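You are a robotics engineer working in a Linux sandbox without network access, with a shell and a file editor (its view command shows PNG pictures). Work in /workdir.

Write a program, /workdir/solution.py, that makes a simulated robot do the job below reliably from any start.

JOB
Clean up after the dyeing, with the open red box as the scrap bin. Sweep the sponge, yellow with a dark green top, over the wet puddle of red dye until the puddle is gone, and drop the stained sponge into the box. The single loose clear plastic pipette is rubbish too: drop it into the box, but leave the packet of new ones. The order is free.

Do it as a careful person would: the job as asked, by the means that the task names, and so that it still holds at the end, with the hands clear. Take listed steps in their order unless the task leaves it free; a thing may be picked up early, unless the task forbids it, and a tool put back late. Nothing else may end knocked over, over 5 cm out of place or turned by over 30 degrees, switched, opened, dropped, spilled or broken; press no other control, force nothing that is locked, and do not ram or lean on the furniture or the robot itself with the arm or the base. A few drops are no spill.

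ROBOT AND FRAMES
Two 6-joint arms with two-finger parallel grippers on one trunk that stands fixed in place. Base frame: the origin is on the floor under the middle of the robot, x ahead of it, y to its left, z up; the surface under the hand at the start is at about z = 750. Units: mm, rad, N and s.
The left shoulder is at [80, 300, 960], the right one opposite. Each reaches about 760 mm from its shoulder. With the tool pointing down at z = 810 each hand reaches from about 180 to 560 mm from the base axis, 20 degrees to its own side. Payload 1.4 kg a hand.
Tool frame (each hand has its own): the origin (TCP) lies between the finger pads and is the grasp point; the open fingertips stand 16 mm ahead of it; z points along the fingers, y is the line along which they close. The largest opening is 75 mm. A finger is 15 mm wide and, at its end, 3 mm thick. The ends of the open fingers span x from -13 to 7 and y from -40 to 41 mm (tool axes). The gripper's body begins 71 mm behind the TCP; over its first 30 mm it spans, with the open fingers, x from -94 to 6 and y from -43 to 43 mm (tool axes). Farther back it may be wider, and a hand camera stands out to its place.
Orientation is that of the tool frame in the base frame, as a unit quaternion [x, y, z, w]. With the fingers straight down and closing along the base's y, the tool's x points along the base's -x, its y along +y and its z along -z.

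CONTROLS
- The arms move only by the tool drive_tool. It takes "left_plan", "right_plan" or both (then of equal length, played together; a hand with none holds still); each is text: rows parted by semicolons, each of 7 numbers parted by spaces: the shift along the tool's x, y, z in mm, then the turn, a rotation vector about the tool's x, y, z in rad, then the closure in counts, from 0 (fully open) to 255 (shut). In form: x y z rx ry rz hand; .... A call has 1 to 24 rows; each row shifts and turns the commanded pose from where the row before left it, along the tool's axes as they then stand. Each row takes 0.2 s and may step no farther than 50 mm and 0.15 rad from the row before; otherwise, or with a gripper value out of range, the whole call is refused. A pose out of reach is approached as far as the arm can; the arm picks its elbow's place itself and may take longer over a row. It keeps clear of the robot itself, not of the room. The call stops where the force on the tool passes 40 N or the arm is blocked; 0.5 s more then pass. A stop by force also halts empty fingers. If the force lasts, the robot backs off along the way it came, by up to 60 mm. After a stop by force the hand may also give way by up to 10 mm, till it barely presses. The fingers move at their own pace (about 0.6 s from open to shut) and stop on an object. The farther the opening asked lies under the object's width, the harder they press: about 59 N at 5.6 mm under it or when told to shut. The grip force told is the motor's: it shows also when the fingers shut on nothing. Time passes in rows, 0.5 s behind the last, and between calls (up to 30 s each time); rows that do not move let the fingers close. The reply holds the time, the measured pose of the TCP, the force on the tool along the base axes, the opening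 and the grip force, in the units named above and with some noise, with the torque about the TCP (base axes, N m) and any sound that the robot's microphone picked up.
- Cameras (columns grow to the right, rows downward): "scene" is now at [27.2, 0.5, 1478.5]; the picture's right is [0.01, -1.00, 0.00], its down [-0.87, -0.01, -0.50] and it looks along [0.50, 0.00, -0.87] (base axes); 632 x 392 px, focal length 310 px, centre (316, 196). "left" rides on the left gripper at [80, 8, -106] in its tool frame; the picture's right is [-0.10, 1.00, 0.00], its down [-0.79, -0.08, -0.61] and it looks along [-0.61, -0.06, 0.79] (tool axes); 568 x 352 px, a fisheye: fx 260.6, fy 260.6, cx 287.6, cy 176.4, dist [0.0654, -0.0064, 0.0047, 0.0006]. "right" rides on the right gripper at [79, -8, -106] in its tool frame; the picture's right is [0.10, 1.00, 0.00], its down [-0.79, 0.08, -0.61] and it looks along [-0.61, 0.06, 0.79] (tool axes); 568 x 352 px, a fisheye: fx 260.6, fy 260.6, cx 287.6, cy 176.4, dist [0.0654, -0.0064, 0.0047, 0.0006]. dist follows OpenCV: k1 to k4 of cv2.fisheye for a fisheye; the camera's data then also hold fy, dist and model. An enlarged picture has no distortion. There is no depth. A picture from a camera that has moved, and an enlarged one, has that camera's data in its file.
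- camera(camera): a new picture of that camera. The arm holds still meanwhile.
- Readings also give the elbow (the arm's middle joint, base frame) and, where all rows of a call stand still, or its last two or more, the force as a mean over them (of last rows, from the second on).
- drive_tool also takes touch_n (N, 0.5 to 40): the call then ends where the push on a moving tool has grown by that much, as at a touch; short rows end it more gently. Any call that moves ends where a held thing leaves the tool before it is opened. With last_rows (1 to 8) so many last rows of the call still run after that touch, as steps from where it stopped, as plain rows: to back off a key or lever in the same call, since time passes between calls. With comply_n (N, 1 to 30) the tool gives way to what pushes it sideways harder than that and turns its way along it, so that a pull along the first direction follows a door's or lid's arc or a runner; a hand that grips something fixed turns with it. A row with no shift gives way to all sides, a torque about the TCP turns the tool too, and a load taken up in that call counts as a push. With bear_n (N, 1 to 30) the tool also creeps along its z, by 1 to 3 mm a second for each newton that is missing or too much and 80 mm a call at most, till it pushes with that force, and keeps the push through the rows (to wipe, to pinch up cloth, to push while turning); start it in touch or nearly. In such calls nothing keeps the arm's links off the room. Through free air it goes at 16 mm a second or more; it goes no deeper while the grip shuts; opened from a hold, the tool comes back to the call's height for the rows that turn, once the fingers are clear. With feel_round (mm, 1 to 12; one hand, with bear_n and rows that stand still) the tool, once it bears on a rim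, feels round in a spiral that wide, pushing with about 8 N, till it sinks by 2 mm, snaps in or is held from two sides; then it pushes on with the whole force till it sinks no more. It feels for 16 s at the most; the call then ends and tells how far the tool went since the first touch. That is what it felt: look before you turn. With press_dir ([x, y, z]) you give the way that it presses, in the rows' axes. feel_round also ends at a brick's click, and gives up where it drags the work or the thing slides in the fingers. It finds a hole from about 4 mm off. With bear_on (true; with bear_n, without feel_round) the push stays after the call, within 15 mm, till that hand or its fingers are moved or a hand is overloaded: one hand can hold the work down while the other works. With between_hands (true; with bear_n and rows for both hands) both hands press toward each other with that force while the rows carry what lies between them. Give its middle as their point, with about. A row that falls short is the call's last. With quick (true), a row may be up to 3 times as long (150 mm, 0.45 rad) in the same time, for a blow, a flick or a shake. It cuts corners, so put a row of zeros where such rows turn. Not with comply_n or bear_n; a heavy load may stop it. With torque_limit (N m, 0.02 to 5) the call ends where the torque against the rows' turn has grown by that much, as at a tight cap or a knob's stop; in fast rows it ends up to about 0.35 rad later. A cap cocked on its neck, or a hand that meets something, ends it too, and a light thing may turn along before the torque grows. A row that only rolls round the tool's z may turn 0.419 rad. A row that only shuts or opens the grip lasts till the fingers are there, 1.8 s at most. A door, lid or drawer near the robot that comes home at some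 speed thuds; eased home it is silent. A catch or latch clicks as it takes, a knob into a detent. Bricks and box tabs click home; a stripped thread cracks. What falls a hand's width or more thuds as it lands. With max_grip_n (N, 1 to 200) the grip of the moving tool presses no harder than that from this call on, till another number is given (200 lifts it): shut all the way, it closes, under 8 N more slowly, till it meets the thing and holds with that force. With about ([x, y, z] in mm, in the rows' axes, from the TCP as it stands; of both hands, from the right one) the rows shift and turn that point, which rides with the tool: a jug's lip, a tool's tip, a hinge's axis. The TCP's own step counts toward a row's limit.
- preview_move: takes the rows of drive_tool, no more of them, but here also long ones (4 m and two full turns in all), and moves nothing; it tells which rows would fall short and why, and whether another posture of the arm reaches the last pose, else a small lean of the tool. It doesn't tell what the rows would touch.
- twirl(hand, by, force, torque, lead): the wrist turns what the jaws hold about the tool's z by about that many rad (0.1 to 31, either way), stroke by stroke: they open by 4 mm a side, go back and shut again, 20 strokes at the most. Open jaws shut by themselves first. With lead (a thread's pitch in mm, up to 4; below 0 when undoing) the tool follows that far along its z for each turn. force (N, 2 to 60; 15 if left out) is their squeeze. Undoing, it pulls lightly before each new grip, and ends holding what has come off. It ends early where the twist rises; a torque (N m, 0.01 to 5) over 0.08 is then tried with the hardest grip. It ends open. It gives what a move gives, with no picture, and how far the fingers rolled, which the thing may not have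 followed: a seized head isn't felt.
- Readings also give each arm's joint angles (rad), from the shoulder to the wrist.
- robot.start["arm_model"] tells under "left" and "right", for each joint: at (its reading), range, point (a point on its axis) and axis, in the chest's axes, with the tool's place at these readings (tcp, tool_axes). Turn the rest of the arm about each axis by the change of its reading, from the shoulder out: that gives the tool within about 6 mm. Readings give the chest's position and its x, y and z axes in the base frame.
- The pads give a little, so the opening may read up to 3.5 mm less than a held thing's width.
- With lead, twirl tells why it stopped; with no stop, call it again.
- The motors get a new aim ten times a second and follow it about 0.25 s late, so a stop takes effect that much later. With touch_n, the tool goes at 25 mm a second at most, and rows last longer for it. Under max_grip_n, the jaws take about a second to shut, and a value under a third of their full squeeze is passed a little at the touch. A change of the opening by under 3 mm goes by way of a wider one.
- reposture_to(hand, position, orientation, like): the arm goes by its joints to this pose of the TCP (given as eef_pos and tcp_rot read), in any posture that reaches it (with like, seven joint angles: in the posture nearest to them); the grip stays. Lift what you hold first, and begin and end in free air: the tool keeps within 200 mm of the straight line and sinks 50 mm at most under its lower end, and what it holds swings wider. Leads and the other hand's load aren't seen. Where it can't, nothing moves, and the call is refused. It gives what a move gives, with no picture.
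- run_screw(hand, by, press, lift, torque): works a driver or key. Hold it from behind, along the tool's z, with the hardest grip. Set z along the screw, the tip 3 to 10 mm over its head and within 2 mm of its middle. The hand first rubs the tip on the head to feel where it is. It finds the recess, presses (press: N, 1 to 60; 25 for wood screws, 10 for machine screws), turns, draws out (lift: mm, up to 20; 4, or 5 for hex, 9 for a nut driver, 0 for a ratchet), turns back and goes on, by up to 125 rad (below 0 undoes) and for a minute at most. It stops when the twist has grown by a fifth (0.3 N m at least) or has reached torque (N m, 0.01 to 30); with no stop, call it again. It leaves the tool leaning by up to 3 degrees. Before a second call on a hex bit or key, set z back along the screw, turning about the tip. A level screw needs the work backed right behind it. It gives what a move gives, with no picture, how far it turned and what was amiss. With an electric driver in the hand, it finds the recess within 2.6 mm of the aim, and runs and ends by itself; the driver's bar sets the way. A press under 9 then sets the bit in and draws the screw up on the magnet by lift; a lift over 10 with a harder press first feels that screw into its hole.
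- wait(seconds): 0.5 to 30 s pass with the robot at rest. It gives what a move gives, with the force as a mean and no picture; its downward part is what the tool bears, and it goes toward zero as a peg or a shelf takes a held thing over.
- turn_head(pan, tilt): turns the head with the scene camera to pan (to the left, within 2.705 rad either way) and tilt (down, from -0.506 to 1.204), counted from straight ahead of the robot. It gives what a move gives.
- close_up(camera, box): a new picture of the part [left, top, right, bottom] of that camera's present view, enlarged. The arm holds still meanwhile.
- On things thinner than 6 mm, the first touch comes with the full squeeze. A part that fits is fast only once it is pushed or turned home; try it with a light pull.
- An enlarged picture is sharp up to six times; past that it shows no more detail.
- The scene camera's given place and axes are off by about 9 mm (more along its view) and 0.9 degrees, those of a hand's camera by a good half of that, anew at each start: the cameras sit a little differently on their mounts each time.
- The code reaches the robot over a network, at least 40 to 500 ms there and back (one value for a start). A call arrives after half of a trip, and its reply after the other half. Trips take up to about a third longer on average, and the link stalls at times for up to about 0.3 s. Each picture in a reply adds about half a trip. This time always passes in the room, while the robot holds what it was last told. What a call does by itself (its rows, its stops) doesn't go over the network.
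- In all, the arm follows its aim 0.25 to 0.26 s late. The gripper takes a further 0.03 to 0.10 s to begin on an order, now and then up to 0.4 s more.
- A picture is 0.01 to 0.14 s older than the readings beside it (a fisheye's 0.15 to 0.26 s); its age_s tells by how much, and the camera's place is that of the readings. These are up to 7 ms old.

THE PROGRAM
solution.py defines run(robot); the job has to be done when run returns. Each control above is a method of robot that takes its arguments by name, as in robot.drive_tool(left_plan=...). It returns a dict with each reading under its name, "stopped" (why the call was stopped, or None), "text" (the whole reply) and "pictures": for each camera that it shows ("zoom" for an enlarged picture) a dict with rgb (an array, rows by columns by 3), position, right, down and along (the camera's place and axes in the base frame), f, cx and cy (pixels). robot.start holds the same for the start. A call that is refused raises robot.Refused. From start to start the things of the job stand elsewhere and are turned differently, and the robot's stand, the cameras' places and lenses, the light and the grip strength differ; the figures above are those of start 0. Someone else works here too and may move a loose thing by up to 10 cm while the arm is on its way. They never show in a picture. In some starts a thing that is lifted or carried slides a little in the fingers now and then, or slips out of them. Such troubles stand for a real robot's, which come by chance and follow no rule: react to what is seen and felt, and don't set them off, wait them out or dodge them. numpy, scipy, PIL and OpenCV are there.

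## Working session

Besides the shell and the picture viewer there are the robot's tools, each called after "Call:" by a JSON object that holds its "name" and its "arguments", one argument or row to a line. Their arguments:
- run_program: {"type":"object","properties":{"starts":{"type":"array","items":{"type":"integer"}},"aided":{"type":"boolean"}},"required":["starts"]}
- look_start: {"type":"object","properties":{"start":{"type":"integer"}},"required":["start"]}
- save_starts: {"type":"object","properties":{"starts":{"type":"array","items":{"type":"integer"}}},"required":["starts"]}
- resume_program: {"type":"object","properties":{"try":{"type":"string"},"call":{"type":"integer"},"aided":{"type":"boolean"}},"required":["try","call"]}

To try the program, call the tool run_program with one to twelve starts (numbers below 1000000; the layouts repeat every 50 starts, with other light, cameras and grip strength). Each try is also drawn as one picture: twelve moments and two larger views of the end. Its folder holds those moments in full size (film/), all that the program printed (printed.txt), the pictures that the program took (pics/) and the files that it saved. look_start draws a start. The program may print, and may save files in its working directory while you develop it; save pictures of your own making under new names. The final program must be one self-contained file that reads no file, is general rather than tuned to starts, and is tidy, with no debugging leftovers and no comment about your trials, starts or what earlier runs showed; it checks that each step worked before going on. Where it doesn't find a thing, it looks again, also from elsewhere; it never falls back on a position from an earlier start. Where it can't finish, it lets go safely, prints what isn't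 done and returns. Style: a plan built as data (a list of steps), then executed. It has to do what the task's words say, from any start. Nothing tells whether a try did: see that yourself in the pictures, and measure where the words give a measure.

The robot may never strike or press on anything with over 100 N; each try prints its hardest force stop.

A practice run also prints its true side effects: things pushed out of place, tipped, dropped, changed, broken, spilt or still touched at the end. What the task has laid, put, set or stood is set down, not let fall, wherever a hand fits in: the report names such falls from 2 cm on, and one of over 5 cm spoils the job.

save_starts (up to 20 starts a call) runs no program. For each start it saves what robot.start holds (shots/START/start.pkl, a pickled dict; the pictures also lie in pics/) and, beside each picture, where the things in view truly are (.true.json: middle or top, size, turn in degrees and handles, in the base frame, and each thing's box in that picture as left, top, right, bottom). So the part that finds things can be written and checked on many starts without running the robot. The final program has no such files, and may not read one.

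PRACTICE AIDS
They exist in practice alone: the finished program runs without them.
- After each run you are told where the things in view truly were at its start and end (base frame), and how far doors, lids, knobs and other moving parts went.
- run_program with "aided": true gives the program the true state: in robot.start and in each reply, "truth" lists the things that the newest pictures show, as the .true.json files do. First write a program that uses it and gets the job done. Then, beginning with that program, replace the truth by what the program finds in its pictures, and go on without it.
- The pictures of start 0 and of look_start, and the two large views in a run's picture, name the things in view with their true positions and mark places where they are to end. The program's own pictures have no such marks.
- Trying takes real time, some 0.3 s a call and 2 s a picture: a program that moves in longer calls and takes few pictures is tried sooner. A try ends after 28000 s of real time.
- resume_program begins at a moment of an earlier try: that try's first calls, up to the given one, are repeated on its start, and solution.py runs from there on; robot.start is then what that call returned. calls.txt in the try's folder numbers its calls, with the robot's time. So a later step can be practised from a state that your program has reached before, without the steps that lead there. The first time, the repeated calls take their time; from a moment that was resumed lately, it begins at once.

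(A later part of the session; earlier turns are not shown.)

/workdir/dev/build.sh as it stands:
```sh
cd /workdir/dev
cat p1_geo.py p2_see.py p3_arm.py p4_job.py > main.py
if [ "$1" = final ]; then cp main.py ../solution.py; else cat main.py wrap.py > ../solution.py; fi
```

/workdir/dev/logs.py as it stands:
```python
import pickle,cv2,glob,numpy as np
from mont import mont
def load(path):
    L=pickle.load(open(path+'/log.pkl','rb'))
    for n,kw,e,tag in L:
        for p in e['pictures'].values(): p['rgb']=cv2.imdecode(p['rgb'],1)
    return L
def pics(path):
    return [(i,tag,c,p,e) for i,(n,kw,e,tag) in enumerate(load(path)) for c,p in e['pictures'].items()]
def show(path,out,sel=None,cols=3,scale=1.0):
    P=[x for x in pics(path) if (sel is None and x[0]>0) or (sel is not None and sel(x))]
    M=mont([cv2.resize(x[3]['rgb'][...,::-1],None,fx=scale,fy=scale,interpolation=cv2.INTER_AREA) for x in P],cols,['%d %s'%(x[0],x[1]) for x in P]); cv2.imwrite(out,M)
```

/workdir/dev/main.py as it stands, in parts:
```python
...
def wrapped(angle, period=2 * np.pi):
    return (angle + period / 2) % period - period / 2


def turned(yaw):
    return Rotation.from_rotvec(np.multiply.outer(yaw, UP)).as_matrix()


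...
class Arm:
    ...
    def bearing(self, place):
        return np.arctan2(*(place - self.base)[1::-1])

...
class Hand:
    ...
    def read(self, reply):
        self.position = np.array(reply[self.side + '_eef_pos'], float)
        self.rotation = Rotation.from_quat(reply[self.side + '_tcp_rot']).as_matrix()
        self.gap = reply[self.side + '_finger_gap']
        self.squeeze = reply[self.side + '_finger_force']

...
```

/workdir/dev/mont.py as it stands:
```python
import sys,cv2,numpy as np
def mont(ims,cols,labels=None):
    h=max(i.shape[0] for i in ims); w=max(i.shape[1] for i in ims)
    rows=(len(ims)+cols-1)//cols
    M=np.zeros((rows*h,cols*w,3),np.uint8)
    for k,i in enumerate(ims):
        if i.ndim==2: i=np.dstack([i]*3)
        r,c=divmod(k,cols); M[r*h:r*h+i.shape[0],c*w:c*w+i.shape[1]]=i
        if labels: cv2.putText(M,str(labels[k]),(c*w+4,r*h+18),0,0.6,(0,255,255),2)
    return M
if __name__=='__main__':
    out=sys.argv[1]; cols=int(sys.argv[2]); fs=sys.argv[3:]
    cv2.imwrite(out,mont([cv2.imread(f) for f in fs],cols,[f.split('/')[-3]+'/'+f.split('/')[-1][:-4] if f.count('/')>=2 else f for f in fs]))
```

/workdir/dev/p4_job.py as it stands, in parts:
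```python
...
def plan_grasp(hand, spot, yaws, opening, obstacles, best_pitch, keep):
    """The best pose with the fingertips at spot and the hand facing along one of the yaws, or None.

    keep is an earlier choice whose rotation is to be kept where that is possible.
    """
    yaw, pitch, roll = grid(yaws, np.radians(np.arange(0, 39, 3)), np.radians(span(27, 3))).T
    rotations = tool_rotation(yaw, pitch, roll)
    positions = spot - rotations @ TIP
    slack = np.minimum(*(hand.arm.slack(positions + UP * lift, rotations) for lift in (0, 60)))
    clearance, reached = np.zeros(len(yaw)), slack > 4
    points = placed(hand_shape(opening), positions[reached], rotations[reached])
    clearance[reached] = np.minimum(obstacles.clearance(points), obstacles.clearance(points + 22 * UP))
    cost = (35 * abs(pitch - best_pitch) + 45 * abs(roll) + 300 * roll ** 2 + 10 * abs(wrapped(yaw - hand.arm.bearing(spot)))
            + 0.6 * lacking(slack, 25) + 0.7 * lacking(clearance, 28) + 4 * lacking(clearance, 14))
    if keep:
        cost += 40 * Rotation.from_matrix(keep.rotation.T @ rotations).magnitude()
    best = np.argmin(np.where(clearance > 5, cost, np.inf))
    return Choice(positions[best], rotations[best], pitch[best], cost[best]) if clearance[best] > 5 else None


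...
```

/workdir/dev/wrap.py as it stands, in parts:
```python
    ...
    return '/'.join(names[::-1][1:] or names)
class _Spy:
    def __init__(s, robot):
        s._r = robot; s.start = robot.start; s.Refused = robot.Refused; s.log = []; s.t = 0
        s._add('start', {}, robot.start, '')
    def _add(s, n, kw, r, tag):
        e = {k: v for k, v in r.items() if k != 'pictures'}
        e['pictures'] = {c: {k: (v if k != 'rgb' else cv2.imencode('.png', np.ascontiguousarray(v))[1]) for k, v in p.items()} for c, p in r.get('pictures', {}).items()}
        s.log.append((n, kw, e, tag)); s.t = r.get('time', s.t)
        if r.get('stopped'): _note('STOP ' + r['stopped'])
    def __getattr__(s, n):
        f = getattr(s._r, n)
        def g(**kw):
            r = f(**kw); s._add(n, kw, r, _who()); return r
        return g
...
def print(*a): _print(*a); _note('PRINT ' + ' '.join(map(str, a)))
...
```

```bash
cd /workdir/dev; python - <<'E'
p=open('p4_job.py').read()
p=p.replace('''    """The best pose with the fingertips at spot and the hand facing along one of the yaws, or None.

    keep is an earlier choice whose rotation is to be kept where that is possible.
    """''','''    """The best pose with the fingertips at spot and the hand facing along one of the yaws, or None.

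    The first yaw is the thing's own. keep is an earlier choice whose rotation is to be kept if it can be.
    """''')
p=p.replace('''    cost = (35 * abs(pitch - best_pitch) + 45 * abs(roll) + 300 * roll ** 2 + 10 * abs(wrapped(yaw - hand.arm.bearing(spot)))
            + 0.6''','''    cost = (35 * abs(pitch - best_pitch) + 45 * abs(roll) + 300 * roll ** 2
            + 10 * abs(wrapped(yaw - hand.arm.bearing(spot))) + 35 * abs(wrapped(yaw - yaws[0], np.pi))
            + 0.6''')
open('p4_job.py','w').write(p)
p=open('wrap.py').read()
p=p.replace("s._r = robot; s.start = robot.start;","s._r = robot; s.start = robot.start if 'arm_model' in robot.start and len(robot.start.get('pictures', {})) == 3 else _restart(robot);")
p=p.replace("s._add('start', {}, robot.start, '')","s._add('start', {}, s.start, '')")
p=p.replace("class _Spy:","""def _restart(robot):
    d = _pk.load(open('/workdir/shots/%s/start.pkl' % open('/workdir/dev/resume.txt').read().strip(), 'rb'))
    d.update({k: v for k, v in robot.wait(seconds=0.5).items() if k != 'pictures'}); return d
class _Spy:""")
open('wrap.py','w').write(p)
E
sh build.sh; python t_plan.py moved | cut -c1-130 | awk 'NR%7>=1 && NR%7<=4'; python t_plan.py relay; python tr.py 012_start9 14 26
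```

```text
(0, 0, 0, 0) left along -58 ypr[33  6 -6] cost 16 clear 28 slide [0. 0.] 0 -> [-0.  0.] 33 then -58 [33  6 -6] 3.5s
(0, 4, -15, 3) left along 58 ypr[36  6  0] cost 38 clear 259 slide [-0.  1.] -12 -> [-2. -4.] 24 then -58 [24 12  0] 3.8s
(0, 7, -27, 5) left along 58 ypr[38  6  0] cost 39 clear 27 slide [-1.  1.] -18 -> [ -2. -11.] 20 then -58 [20 15  0] 4.0s
(0, 8, -41, 7) left along 69 ypr[40  6 -3] cost 53 clear 32 slide [-0.  2.] -24 -> [ -5. -16.] 16 then -58 [16  9  0] 4.3s
(5, 0, 0, 0) left along -58 ypr[33  6 -6] cost 16 clear 28 slide [0. 0.] 0 -> [0. 0.] 33 then -58 [33  6 -6] 2.9s
(5, 4, -15, 3) left along -58 ypr[ 36  18 -12] cost 48 clear 14 slide [0. 0.] 0 -> [  4. -15.] 36 then -58 [ 36  18 -12] 2.8s
(5, 7, -27, 5) left along 58 ypr[38 12 -9] cost 61 clear 23 slide [-0.  2.] -18 -> [ -2. -11.] 20 then -58 [20 15  0] 3.2s
(5, 8, -41, 7) left along 58 ypr[ 40   6 -12] cost 76 clear 19 slide [0. 2.] -24 -> [ -3. -20.] 16 then -58 [16 15  0] 3.4s
(9, 0, 0, 0) left along -58 ypr[33 27  0] cost 49 clear 31 slide [0. 0.] 0 -> [0. 0.] 33 then -58 [33 27  0] 2.1s
(9, 4, -15, 3) left along -58 ypr[ 36  21 -12] cost 84 clear 15 slide [0. 0.] 0 -> [  4. -15.] 36 then -58 [ 36  21 -12] 1.7s
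(9, 7, -27, 5) left along 58 ypr[  9  27 -12] cost 93 clear 20 slide [0. 0.] 0 -> [-5. -1.] 9 then -58 [ 9 27  0] 2.0s
(9, 8, -41, 7) left along 69 ypr[ 40  18 -18] cost 117 clear 18 slide [0. 3.] -24 -> [ -5. -16.] 16 then -58 [16 27  0] 2.2s
(13, 0, 0, 0) left along -58 ypr[33  6 -6] cost 15 clear 28 slide [0. 0.] 0 -> [0. 0.] 33 then -58 [33  6 -6] 2.8s
(13, 4, -15, 3) left along -58 ypr[ 36  18 -12] cost 48 clear 14 slide [0. 0.] 0 -> [  4. -15.] 36 then -58 [ 36  18 -12] 2.7s
(13, 7, -27, 5) left along 58 ypr[  9  27 -12] cost 92 clear 20 slide [0. 0.] 0 -> [-5. -1.] 9 then -58 [9 6 0] 2.4s
(13, 8, -41, 7) left along 69 ypr[ 40  18 -18] cost 115 clear 18 slide [0. 3.] -24 -> [ -5. -16.] 16 then -58 [16  9  0] 2.8s
(10, 0, 0, 0) right along -58 ypr[33 27  0] cost 16 clear 31 slide [0. 0.] 0 -> [0. 0.] 33 then -58 [33 27  0] 4.7s
(10, 4, -15, 3) left along 45 ypr[36  3 -3] cost 41 clear 30 slide [-0.  1.] -12 -> [-1. -7.] 24 then -58 [24 12 -3] 4.5s
(10, 7, -27, 5) left along 58 ypr[38  6 -3] cost 45 clear 30 slide [-0.  1.] -18 -> [ -2. -11.] 20 then -58 [20 15  0] 4.4s
(10, 8, -41, 7) left along 58 ypr[40  0 -9] cost 59 clear 29 slide [1. 1.] -24 -> [ -3. -20.] 16 then -58 [16 15  0] 4.6s
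9 left ypr[33 27  0] c49 set [459. -34.] ypr[-10  27   0] c4 | right ypr[-10   6   0] c8 rise 119
12 left ypr[33 27  0] c50 set [471. -60.] ypr[ 0 27  0] c15 | right ypr[0 6 0] c5 rise 104
13 left ypr[33  6 -6] c15 set [464.  36.] ypr[0 6 0] c45 | left ypr[0 6 0] c6 rise 128
16 left ypr[33  6 -6] c17 set [ 393. -138.] ypr[-60  17   0] c84 | right ypr[-60   6   0] c15 rise 119
19 left ypr[33 27  0] c50 set [518. -70.] ypr[-10  33   0] c32 | right ypr[-10  15   0] c12 rise 96
21 left ypr[33 27  0] c50 set [499. -64.] ypr[-60  27   0] c21 | right ypr[-60   6   0] c16 rise 114
22 left ypr[33 27  0] c48 set [471. -93.] ypr[-20  27   0] c8 | right ypr[-20   6   0] c8 rise 128
29 left ypr[33  6 -6] c17 set [ 402. -105.] ypr[-30  17   0] c47 | right ypr[-30   6   0] c10 rise 114
30 left ypr[33 27  0] c50 set [ 447. -163.] ypr[-30  33   0] c46 | right ypr[-30   6   0] c9 rise 99
31 left ypr[33  6 -6] c17 set [407. -33.] ypr[-70   6   0] c15 | left ypr[-70   6   0] c5 rise 121
32 left ypr[33  6 -6] c16 set [425. -71.] ypr[-10  17   0] c21 | right ypr[-10   6   0] c7 rise 98
34 left ypr[33 27  0] c49 set [471. -12.] ypr[ 0 27  0] c8 | right ypr[ 0 12  0] c10 rise 97
35 left ypr[33 27  0] c50 set [ 412. -139.] ypr[-30  27   0] c5 | right ypr[-30   6   0] c9 rise 119
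14 drive pick_pipette L[556 184 847] g75 F[3 0 1] r5 | 
15 drive pick_pipette L[552 186 839] g75 F[-2  0  0] r1 | 
16 drive pick_pipette L[551 186 842] g75 F[11 -3  0] r1 | 
17 drive pick_pipette L[552 186 848] g75 F[-2  1 -2] r1 | 
18 camer pick_pipette  | find_pipette [599.2 210.1 756.3] yaw 32 s 0.822 | plan_grasp [545. 176. 766.] z[ 0.22  0.14 -0.97] x[-0.82 -0.51 -0.26]
19 drive pick_pipette L[554 185 848] g30 F[ 7 -2  0] r1 | 
20 drive pick_pipette L[550 174 800] g30 F[2 0 2] r5 pipette->[602 171 758  40] | 
21 drive pick_pipette L[546 176 789] g30 F[-5  2  2] r1 | 
22 camer pick_pipette  | find_pipette None | PRINT drop the pipette into the box: the pipette is not where it was
23 drive clear_view L[541 177 886] g30 F[-7  2 -2] r6 | 
24 drive clear_view L[549 176 906] g30 F[0 0 1] r1 | 
25 drive clear_view L[270 449 929] g30 F[ 0 -1  0] r17 | 
26 close view  | find_box [ 761.4 -119.   798.5] yaw 56 s 0.833
```

```bash
cd /workdir/dev; echo 9 > resume.txt; sh build.sh; ls ../runs | tail -8
```

```text
009_start33
009_start9
012_start10
012_start13
012_start22
012_start29
012_start5
012_start9
```

Call:
{"name": "resume_program", "arguments": {
  "try": "012_start9",
  "call": 25,
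  "aided": true
}}

```text
start 9: the program ran to its end; ended at 412 s after 199 calls; force stops 0; side effects: none; picture: runs/013_start9/film.png
truly, at the start (base frame, mm): sponge middle [460.0, -115.0, 766.0]; gift box middle [749.0, -130.0, 798.0], turned 144.0 degrees; pipette middle [594.0, 212.0, 758.0], turned 33.0 degrees; spice mould middle [525.0, 375.0, 760.0], turned -90.0 degrees; place mat middle [577.0, 249.0, 751.0], turned -90.0 degrees; square glass middle [610.0, 301.0, 780.0], turned -93.0 degrees; wooden wick holder middle [598.0, 235.0, 752.0], turned 38.0 degrees; paper cup middle [642.0, 389.0, 796.0], turned 108.0 degrees; melting pot middle [588.0, 118.0, 773.0], turned -89.0 degrees; long candle wick middle [682.0, 284.0, 757.0], turned -85.0 degrees; short candle wick middle [780.0, -304.0, 756.0], turned 0.0 degrees; short candle wick middle [780.0, -330.0, 756.0], turned 3.0 degrees; short candle wick middle [780.0, -355.0, 756.0], turned 6.0 degrees; paper towel middle [521.0, 644.0, 751.0], its own corners [[412.0, 533.0, 754.0], [628.0, 531.0, 753.0], [630.0, 756.0, 757.0], [414.0, 758.0, 754.0]], 100% lying open; paper towel middle [531.0, 655.0, 750.0], its own corners [[471.0, 512.0, 750.0], [677.0, 602.0, 750.0], [591.0, 799.0, 752.0], [385.0, 709.0, 748.0]], 100% lying open; wooden wick holder middle [790.0, -415.0, 751.0], turned -2.0 degrees
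truly, at the end (base frame, mm): sponge middle [753.0, -122.0, 776.0]; gift box middle [749.0, -130.0, 798.0], turned 144.0 degrees; pipette middle [750.0, -139.0, 759.0], turned 6.0 degrees; spice mould middle [516.0, 378.0, 760.0], turned -91.0 degrees; paper towel middle [521.0, 644.0, 751.0], its own corners [[412.0, 533.0, 754.0], [628.0, 531.0, 753.0], [630.0, 756.0, 757.0], [414.0, 758.0, 754.0]], 100% lying open; paper towel middle [531.0, 655.0, 750.0], its own corners [[471.0, 512.0, 750.0], [677.0, 602.0, 750.0], [591.0, 799.0, 752.0], [385.0, 709.0, 748.0]], 100% lying open; paper cup middle [633.0, 391.0, 796.0], turned 107.0 degrees; square glass middle [600.0, 303.0, 780.0], turned -93.0 degrees; place mat middle [568.0, 252.0, 751.0], turned -91.0 degrees; fragrance bottle cap middle [659.0, 455.0, 806.0], turned -99.0 degrees; fragrance bottle middle [659.0, 455.0, 780.0], turned -99.0 degrees; wooden wick holder middle [589.0, 237.0, 752.0], turned 38.0 degrees
find the box: done
drop the pipette into the box: the left hand does not get where it should
drop the pipette into the box: the right hand does not get where it should
drop the pipette into the box: done
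move the hands clear: done
wipe up the puddle: done
drop the sponge into the box: done
move the hands clear: done
```

```bash
cd /workdir/dev; ls ../runs | tail -3; python tr.py 013_start9 0 110 | cut -c1-230
```

```text
012_start5
012_start9
013_start9
0 start   | 
1 turn_ turn_head  | 
2 camer turn_head  | 
3 camer get_ready  | 
4 drive get_ready L[270 450 930] g75 F[4 2 1] r4 | 
5 camer get_ready  | 
6 drive get_ready L[270 450 930] g75 F[-1 -1 -2] r7 | 
7 camer get_ready  | 
8 drive get_ready L[270 450 930] g75 F[ 0  1 -1] r1 | 
9 camer get_ready  | 
10 close view  | find_box [ 761.3 -118.9  798.5] yaw 56 s 0.834 | PRINT find the box: done
11 close view  | find_box [ 761.3 -118.9  798.5] yaw 56 s 0.832
12 close view  | find_pot [635.2 126.9 750. ] yaw 1 s 0.621 | find_pipette [615.1 180.  756.3] yaw 41 s 0.780
13 close view  | find_pipette [615.1 180.5 756.3] yaw 41 s 0.829
14 drive hover L[626 221 919] g75 F[-13   1  -3] r15 | 
15 drive hover L[627 222 852] g75 F[ 4 -1  2] r4 | 
16 camer pipette_unde  | find_pipette [608.1 173.3 756.3] yaw 40 s 0.807
17 drive pinch_pipett L[625 223 849] g28 F[-2  1  1] r1 | 
18 drive pinch_pipett L[653 216 787] g28 F[-12   1   0] r5 | 
19 camer pipette_unde  | find_pipette [604.2 170.9 756.3] yaw 39 s 0.830
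20 drive pinch_pipett L[654 214 775] g28 F[ 9 -2  1] r3 | 
21 drive pinch_pipett L[654 214 774] g28 F[ 3 -1  5] r7 | GRIP left [649. 214. 765.] ypr[ 40.  18. -18.] cost 117 along 69 at [654. 2
22 drive grip L[656 214 770] g2 F[2 0 2] r1 | gap 1.8 | plan_slide [650. 217. 765.] ypr[ 16.  18. -18.] cost 117 along 69
23 drive pick_pipette L[654 214 770] g2 F[-11   1   1] r1 | 
24 drive pick_pipette L[665 214 787] g2 F[-7  0  4] r4 pipette->[586 183 759  24] | 
25 drive pick_pipette L[649 217 770] g2 F[ 0 -1  2] r2 pipette->[577 191 759  19] | 
26 drive pick_pipette L[645 218 763] g2 F[0 0 3] r2 | 
27 drive pick_pipette L[641 216 769] g2 F[ 8 -1  6] r5 | LET GO pipette at [641. 216. 769.] gap 1.8 planned pts [585. 190. 758.]
28 camer pick_pipette  | 
29 camer pick_pipette  | truth pipette [577.0, 192.0, 758.0] gift box [749.0, -130.0, 798.0]
30 drive pick_pipette L[646 204 775] g39 F[ 5 -1  8] r1 | 
31 wait pick_pipette  | 
32 drive pick_pipette L[626 212 875] g40 F[-10   0   0] r7 pipette->[565 197 758  17] melting pot->[575 121 773 -91] place mat->[566 254 751 -91] | 
33 drive pick_pipette L[630 208 898] g40 F[13 -1  2] r2 | PRINT drop the pipette into the box: the left hand does not get where it sh
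34 drive clear_view L[626 208 898] g40 F[-5  0 -2] r1 | 
35 drive clear_view L[274 448 928] g40 F[3 1 0] r17 | 
36 close view  | find_box [ 750.2 -128.5  798.5] yaw 55 s 0.834
37 close view  | find_pot [609.7 114.7 750. ] yaw -2 s 0.603 | find_pipette [566.7 195.3 756.3] yaw 18 s 0.896
38 close view  | find_pipette [566.6 195.6 756.3] yaw 18 s 0.938 | plan_drop None | plan_drop None
39 drive hover L[470 170 900] g40 F[-3  2  0] r17 | 
40 drive hover L[470 171 900] g75 F[ 0  0 -1] r1 | 
41 drive hover L[476 163 855] g75 F[-3  2  2] r3 | 
42 drive hover L[473 164 852] g75 F[0 0 2] r1 | 
43 camer pipette_unde  | find_pipette [572.6 194.1 756.3] yaw 17 s 0.731
44 drive pinch_pipett L[472 165 850] g27 F[0 0 0] r1 | 
45 drive pinch_pipett L[503 176 787] g27 F[-7  2  1] r5 | 
46 drive pinch_pipett L[510 174 786] g27 F[-7  2  2] r1 | 
47 camer pipette_unde  | find_pipette [569.6 194.2 756.3] yaw 17 s 0.808
48 drive pinch_pipett L[514 174 776] g27 F[ 1 -1  2] r3 | 
49 drive pinch_pipett L[515 174 770] g27 F[ 0 -1  5] r7 | GRIP left [505. 175. 764.] ypr[17. 27.  0.] cost 6 along -58 at [515. 174. 
50 drive grip L[515 176 770] g11 F[-2  1  5] r1 | gap 11.4 | plan_slide [505. 175. 764.] ypr[17. 27.  0.] cost 6 along -58
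51 drive lift L[512 179 878] g11 F[-6  2 -2] r7 pipette->[562 196 862  17] | 
52 drive lift L[516 175 898] g11 F[ 0  0 -2] r2 | plan_drop None
53 drive clear_view L[269 450 958] g11 F[2 0 1] r17 | 
54 close view  | find_box [ 753.4 -130.   798.5] yaw 56 s 0.835
55 close view  | plan_set_down [471. -22. 764.] ypr[-10.  27.   0.] cost 6 along 0
56 drive set_down L[469 -23 906] g11 F[-8 10 -3] r24 | 
57 drive set_down L[472 -24 792] g11 F[-1  0  2] r6 pipette->[526 -26 776 -10] | 
58 drive set_down L[472 -23 774] g11 F[0 0 2] r4 pipette->[527 -25 757 -10] | 
59 drive set_down L[475 -25 772] g11 F[-3  1  5] r7 | LET GO pipette at [475. -25. 772.] gap 11.4 planned pts [541. -37. 765.]
60 camer set_down  | 
61 camer set_down  | truth pipette [529.0, -27.0, 757.0] gift box [749.0, -130.0, 798.0]
62 drive set_down L[475 -26 773] g40 F[-1  0  1] r1 | 
63 wait set_down  | 
64 drive set_down L[471 -22 871] g40 F[ 6 -5 -1] r7 | 
65 drive set_down L[476 -25 901] g40 F[-2  2 -2] r2 | 
66 drive clear_view L[274 449 928] g40 F[2 1 0] r23 | 
67 close view  | find_box [ 753.3 -129.9  798.5] yaw 55 s 0.836
68 close view  | find_pot [616.7 116.1 750. ] yaw 1 s 0.618 | find_pipette None
69 close view  | find_pot None | find_pipette [534.9 -29.1 756.3] yaw -9 s 0.888
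70 close view  | find_pipette [534.9 -29.1 756.3] yaw -9 s 0.923 | plan_drop None | plan_drop [ 708. -138.  865.] ypr[ 6. 55. -5.] cost 0 along 0
71 drive hover R[455 -17 904] g75 F[-9 -6 -4] r20 | 
72 drive hover R[463 -14 864] g75 F[1 0 2] r3 | 
73 drive hover R[453 -21 844] g75 F[-6 -4 -1] r1 | 
74 drive hover R[444 -28 814] g75 F[7 6 0] r2 | PRINT drop the pipette into the box: the right hand does not get where it s
75 drive clear_view R[444 -29 899] g75 F[ 7  4 -1] r5 | 
76 drive clear_view R[ 273 -453  934] g75 F[ 2 -1  0] r19 | 
77 close view  | find_box [ 753.3 -130.1  798.5] yaw 55 s 0.833
78 close view  | find_pot [616.7 116.1 750. ] yaw 1 s 0.618 | find_pipette None
79 close view  | find_pot None | find_pipette [534.9 -29.1 756.3] yaw -9 s 0.876
80 close view  | find_pipette [534.9 -29.1 756.3] yaw -9 s 0.920 | plan_drop None | plan_drop [ 708. -138.  865.] ypr[ 6. 55. -5.] cost 0 along 0
81 drive hover R[456 -14 904] g75 F[-9 -7 -2] r20 | 
82 drive hover R[455 -17 852] g75 F[ 0 -1  0] r3 | 
83 drive hover R[457 -18 856] g75 F[-3 -2 -2] r1 | 
84 camer pipette_unde  | find_pipette [532.8 -15.7 756.3] yaw -12 s 0.860
85 drive pinch_pipett R[458 -18 856] g27 F[ 0  0 -2] r1 | 
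86 drive pinch_pipett R[472  -2 798] g27 F[-7 -5  1] r5 | 
87 drive pinch_pipett R[474   0 789] g27 F[-8 -6  0] r1 | 
88 drive pinch_pipett R[473  -1 789] g27 F[-5 -6  1] r1 | 
89 camer pipette_unde  | find_pipette [529.3 -18.7 756.3] yaw -12 s 0.872
90 drive pinch_pipett R[462 -10 774] g27 F[ 8  5 -2] r1 | 
91 drive pinch_pipett R[470  -4 793] g27 F[ 7  5 -1] r2 | 
92 drive pinch_pipett R[468  -6 789] g27 F[6 3 0] r1 | 
93 camer pipette_unde  | find_pipette [530.5 -18.6 756.3] yaw -12 s 0.872
94 drive pinch_pipett R[469  -4 786] g27 F[ 0 -1  1] r3 | 
95 drive pinch_pipett R[471  -3 770] g27 F[2 1 3] r7 | 
96 drive pinch_pipett R[471  -3 770] g27 F[3 2 4] r7 | GRIP right [469.  -6. 766.] ypr[-12.  12.   0.] cost 8 along -58 at [471.  
97 drive grip R[474   0 770] g12 F[5 4 5] r1 pipette->[531 -17 758  -9] | gap 11.7 | plan_slide [469.  -6. 766.] ypr[-12.  12.   0.] cost 8 along -58
98 drive lift R[475   1 890] g12 F[-10  -7  -2] r7 pipette->[521 -24 861  -9] | plan_drop [ 703. -128.  865.] ypr[ 7. 55. -5.] cost 0 along 0
99 drive drop_in_box R[472   0 896] g12 F[-2 -1  0] r1 | 
100 drive drop_in_box R[ 699 -130  906] g12 F[13  6  1] r11 | 
101 drive drop_in_box R[ 701 -130  909] g12 F[-9 -2 -2] r1 | 
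102 drive drop_in_box R[ 703 -129  914] g12 F[-2  0 -2] r1 | 
103 close view  | find_box [ 751.3 -119.6  798.5] yaw 56 s 0.780
104 drive drop_in_box R[ 711 -126  888] g12 F[3 2 2] r5 | 
105 drive drop_in_box R[ 704 -128  865] g12 F[1 0 2] r3 | LET GO pipette at [ 704. -128.  865.] gap 11.7 planned pts [ 756. -118.  90
106 camer drop_in_box  | 
107 camer drop_in_box  | truth pipette [753.0, -117.0, 882.0] gift box [749.0, -130.0, 798.0]
108 drive drop_in_box R[ 703 -128  863] g40 F[-2 -1  1] r1 pipette->[ 754 -128  761    8] | 
109 wait drop_in_box  | 
110 drive drop_in_box R[ 701 -129  894] g40 F[ 5  2 -3] r3 | 
```

```bash
cd /workdir/dev; cat > /tmp/a.py <<'E'
import sys,glob; sys.path.insert(0,'/workdir/dev')
from logs import *
from main import *
X=[]
for run in sorted(glob.glob('/workdir/runs/0*')):
    try: L=load(run)
    except Exception: continue
    prev=None
    for n,kw,e,tag in L:
        if n=='drive_tool' and prev is not None and 'bear_n' not in kw and 'max_grip_n' not in kw and not e.get('stopped'):
            s='left' if 'left_plan' in kw else 'right'
            rows=np.array([r.split() for r in kw[s+'_plan'].split(';')],float)
            R=Rotation.from_quat(prev[s+'_tcp_rot']).as_matrix(); R0=R.copy(); d=np.zeros(3)
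            for r in rows: d+=R@r[:3]; R=R@Rotation.from_rotvec(r[3:6]).as_matrix()
            p0=np.array(prev[s+'_eef_pos']); p1=np.array(e[s+'_eef_pos'])
            rot=Rotation.from_matrix(R0.T@R).magnitude()
            b=np.arctan2(p0[1]-(300 if s=='left' else -300),p0[0]-60); T=turned(b)
            if min(p0[2],p1[2])>783 or 'pinch' in tag or 'pick_pip' in tag:
                X.append(np.r_[d@T,(p1-p0)@T,np.array(prev[s+'_contact_force'])@T,np.array(e[s+'_contact_force'])@T,rot,len(rows),np.hypot(p0[0]-60,p0[1]-(300 if s=='left' else -300)),p1[2]])
        if 'left_eef_pos' in e: prev=e
X=np.array(X); np.save('/tmp/X.npy',X); print(len(X))
n=np.linalg.norm(X[:,:3],axis=1)
for name,m in (('small',(n>0.5)&(n<16)&(X[:,12]<0.05)&(X[:,13]==1)),('mid',(n>12)&(n<120)&(X[:,12]<0.08)&(X[:,13]>1)),('zero',(n<0.5)&(X[:,12]<0.01))):
    Y=X[m]; print(name,len(Y)); err=Y[:,3:6]-Y[:,:3]; print(' err mean',err.mean(0).round(1),'sd',err.std(0).round(1))
    for nm,A in (('cmd',Y[:,:3]),('cmd+F',np.c_[Y[:,:3],Y[:,6:9]]),('cmd+F+F1',np.c_[Y[:,:3],Y[:,6:9]-Y[:,9:12]])):
        A=np.c_[A,np.ones(len(A))]; c=np.linalg.lstsq(A,Y[:,3:6],rcond=None)[0]; print(' ',nm,'res',(Y[:,3:6]-A@c).std(0).round(1)); print(c.T.round(2))
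E
python /tmp/a.py
```

```text
1243
small 374
 err mean [-0.2  0.  -1.1] sd [1.9 0.7 3.5]
  cmd res [1.8 0.7 3.3]
[[ 1.12 -0.12 -0.04 -0.12]
 [ 0.02  0.87 -0.01  0.02]
 [ 0.43 -0.16  0.83 -0.95]]
  cmd+F res [1.8 0.7 3.3]
[[ 1.12 -0.15 -0.03 -0.05 -0.26 -0.   -0.16]
 [ 0.02  0.87 -0.   -0.01 -0.12 -0.01  0.01]
 [ 0.43 -0.17  0.83  0.   -0.53  0.   -0.98]]
  cmd+F+F1 res [1.6 0.7 2.7]
[[ 1.02 -0.08  0.    0.   -0.15 -0.69  0.09]
 [ 0.01  0.88 -0.   -0.   -0.   -0.04  0.03]
 [ 0.18 -0.06  0.93  0.1  -0.32 -1.52 -0.54]]
mid 341
 err mean [0.9 0.1 0.9] sd [ 4.9  1.2 13.1]
  cmd res [ 4.6  1.1 12.1]
[[ 0.93  0.05 -0.03  0.74]
 [-0.02  0.91 -0.    0.07]
 [-0.14 -0.14  0.92  0.4 ]]
  cmd+F res [ 4.6  1.1 11.3]
[[ 0.9   0.06 -0.03  0.11 -0.23 -0.1   0.96]
 [-0.03  0.91 -0.    0.01 -0.13 -0.01  0.09]
 [-0.33 -0.11  0.91  0.57  0.57 -0.72  1.64]]
  cmd+F+F1 res [3.5 1.1 5.6]
[[ 0.94  0.08 -0.    0.18 -0.21 -0.94  0.64]
 [-0.02  0.91  0.    0.01  0.   -0.13  0.05]
 [-0.09 -0.04  1.01  0.59 -0.57 -3.39  0.01]]
zero 82
 err mean [-0.1 -0.3 -1.1] sd [1.7 1.3 3. ]
  cmd res [1.7 1.3 3. ]
[[ 0.    0.    0.   -0.1 ]
 [ 0.    0.    0.   -0.29]
 [ 0.    0.    0.   -1.12]]
  cmd+F res [1.7 1.2 2.6]
[[ 0.    0.   -0.    0.01 -0.19 -0.08 -0.04]
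 [ 0.    0.    0.    0.   -0.11 -0.23 -0.21]
 [ 0.   -0.    0.    0.28  0.98  0.01 -1.14]]
  cmd+F+F1 res [1.7 1.3 2.7]
[[ 0.    0.   -0.   -0.    0.1   0.   -0.11]
 [ 0.    0.   -0.   -0.06  0.03  0.32 -0.34]
 [ 0.    0.   -0.    0.26  0.6  -0.7  -1.02]]
```

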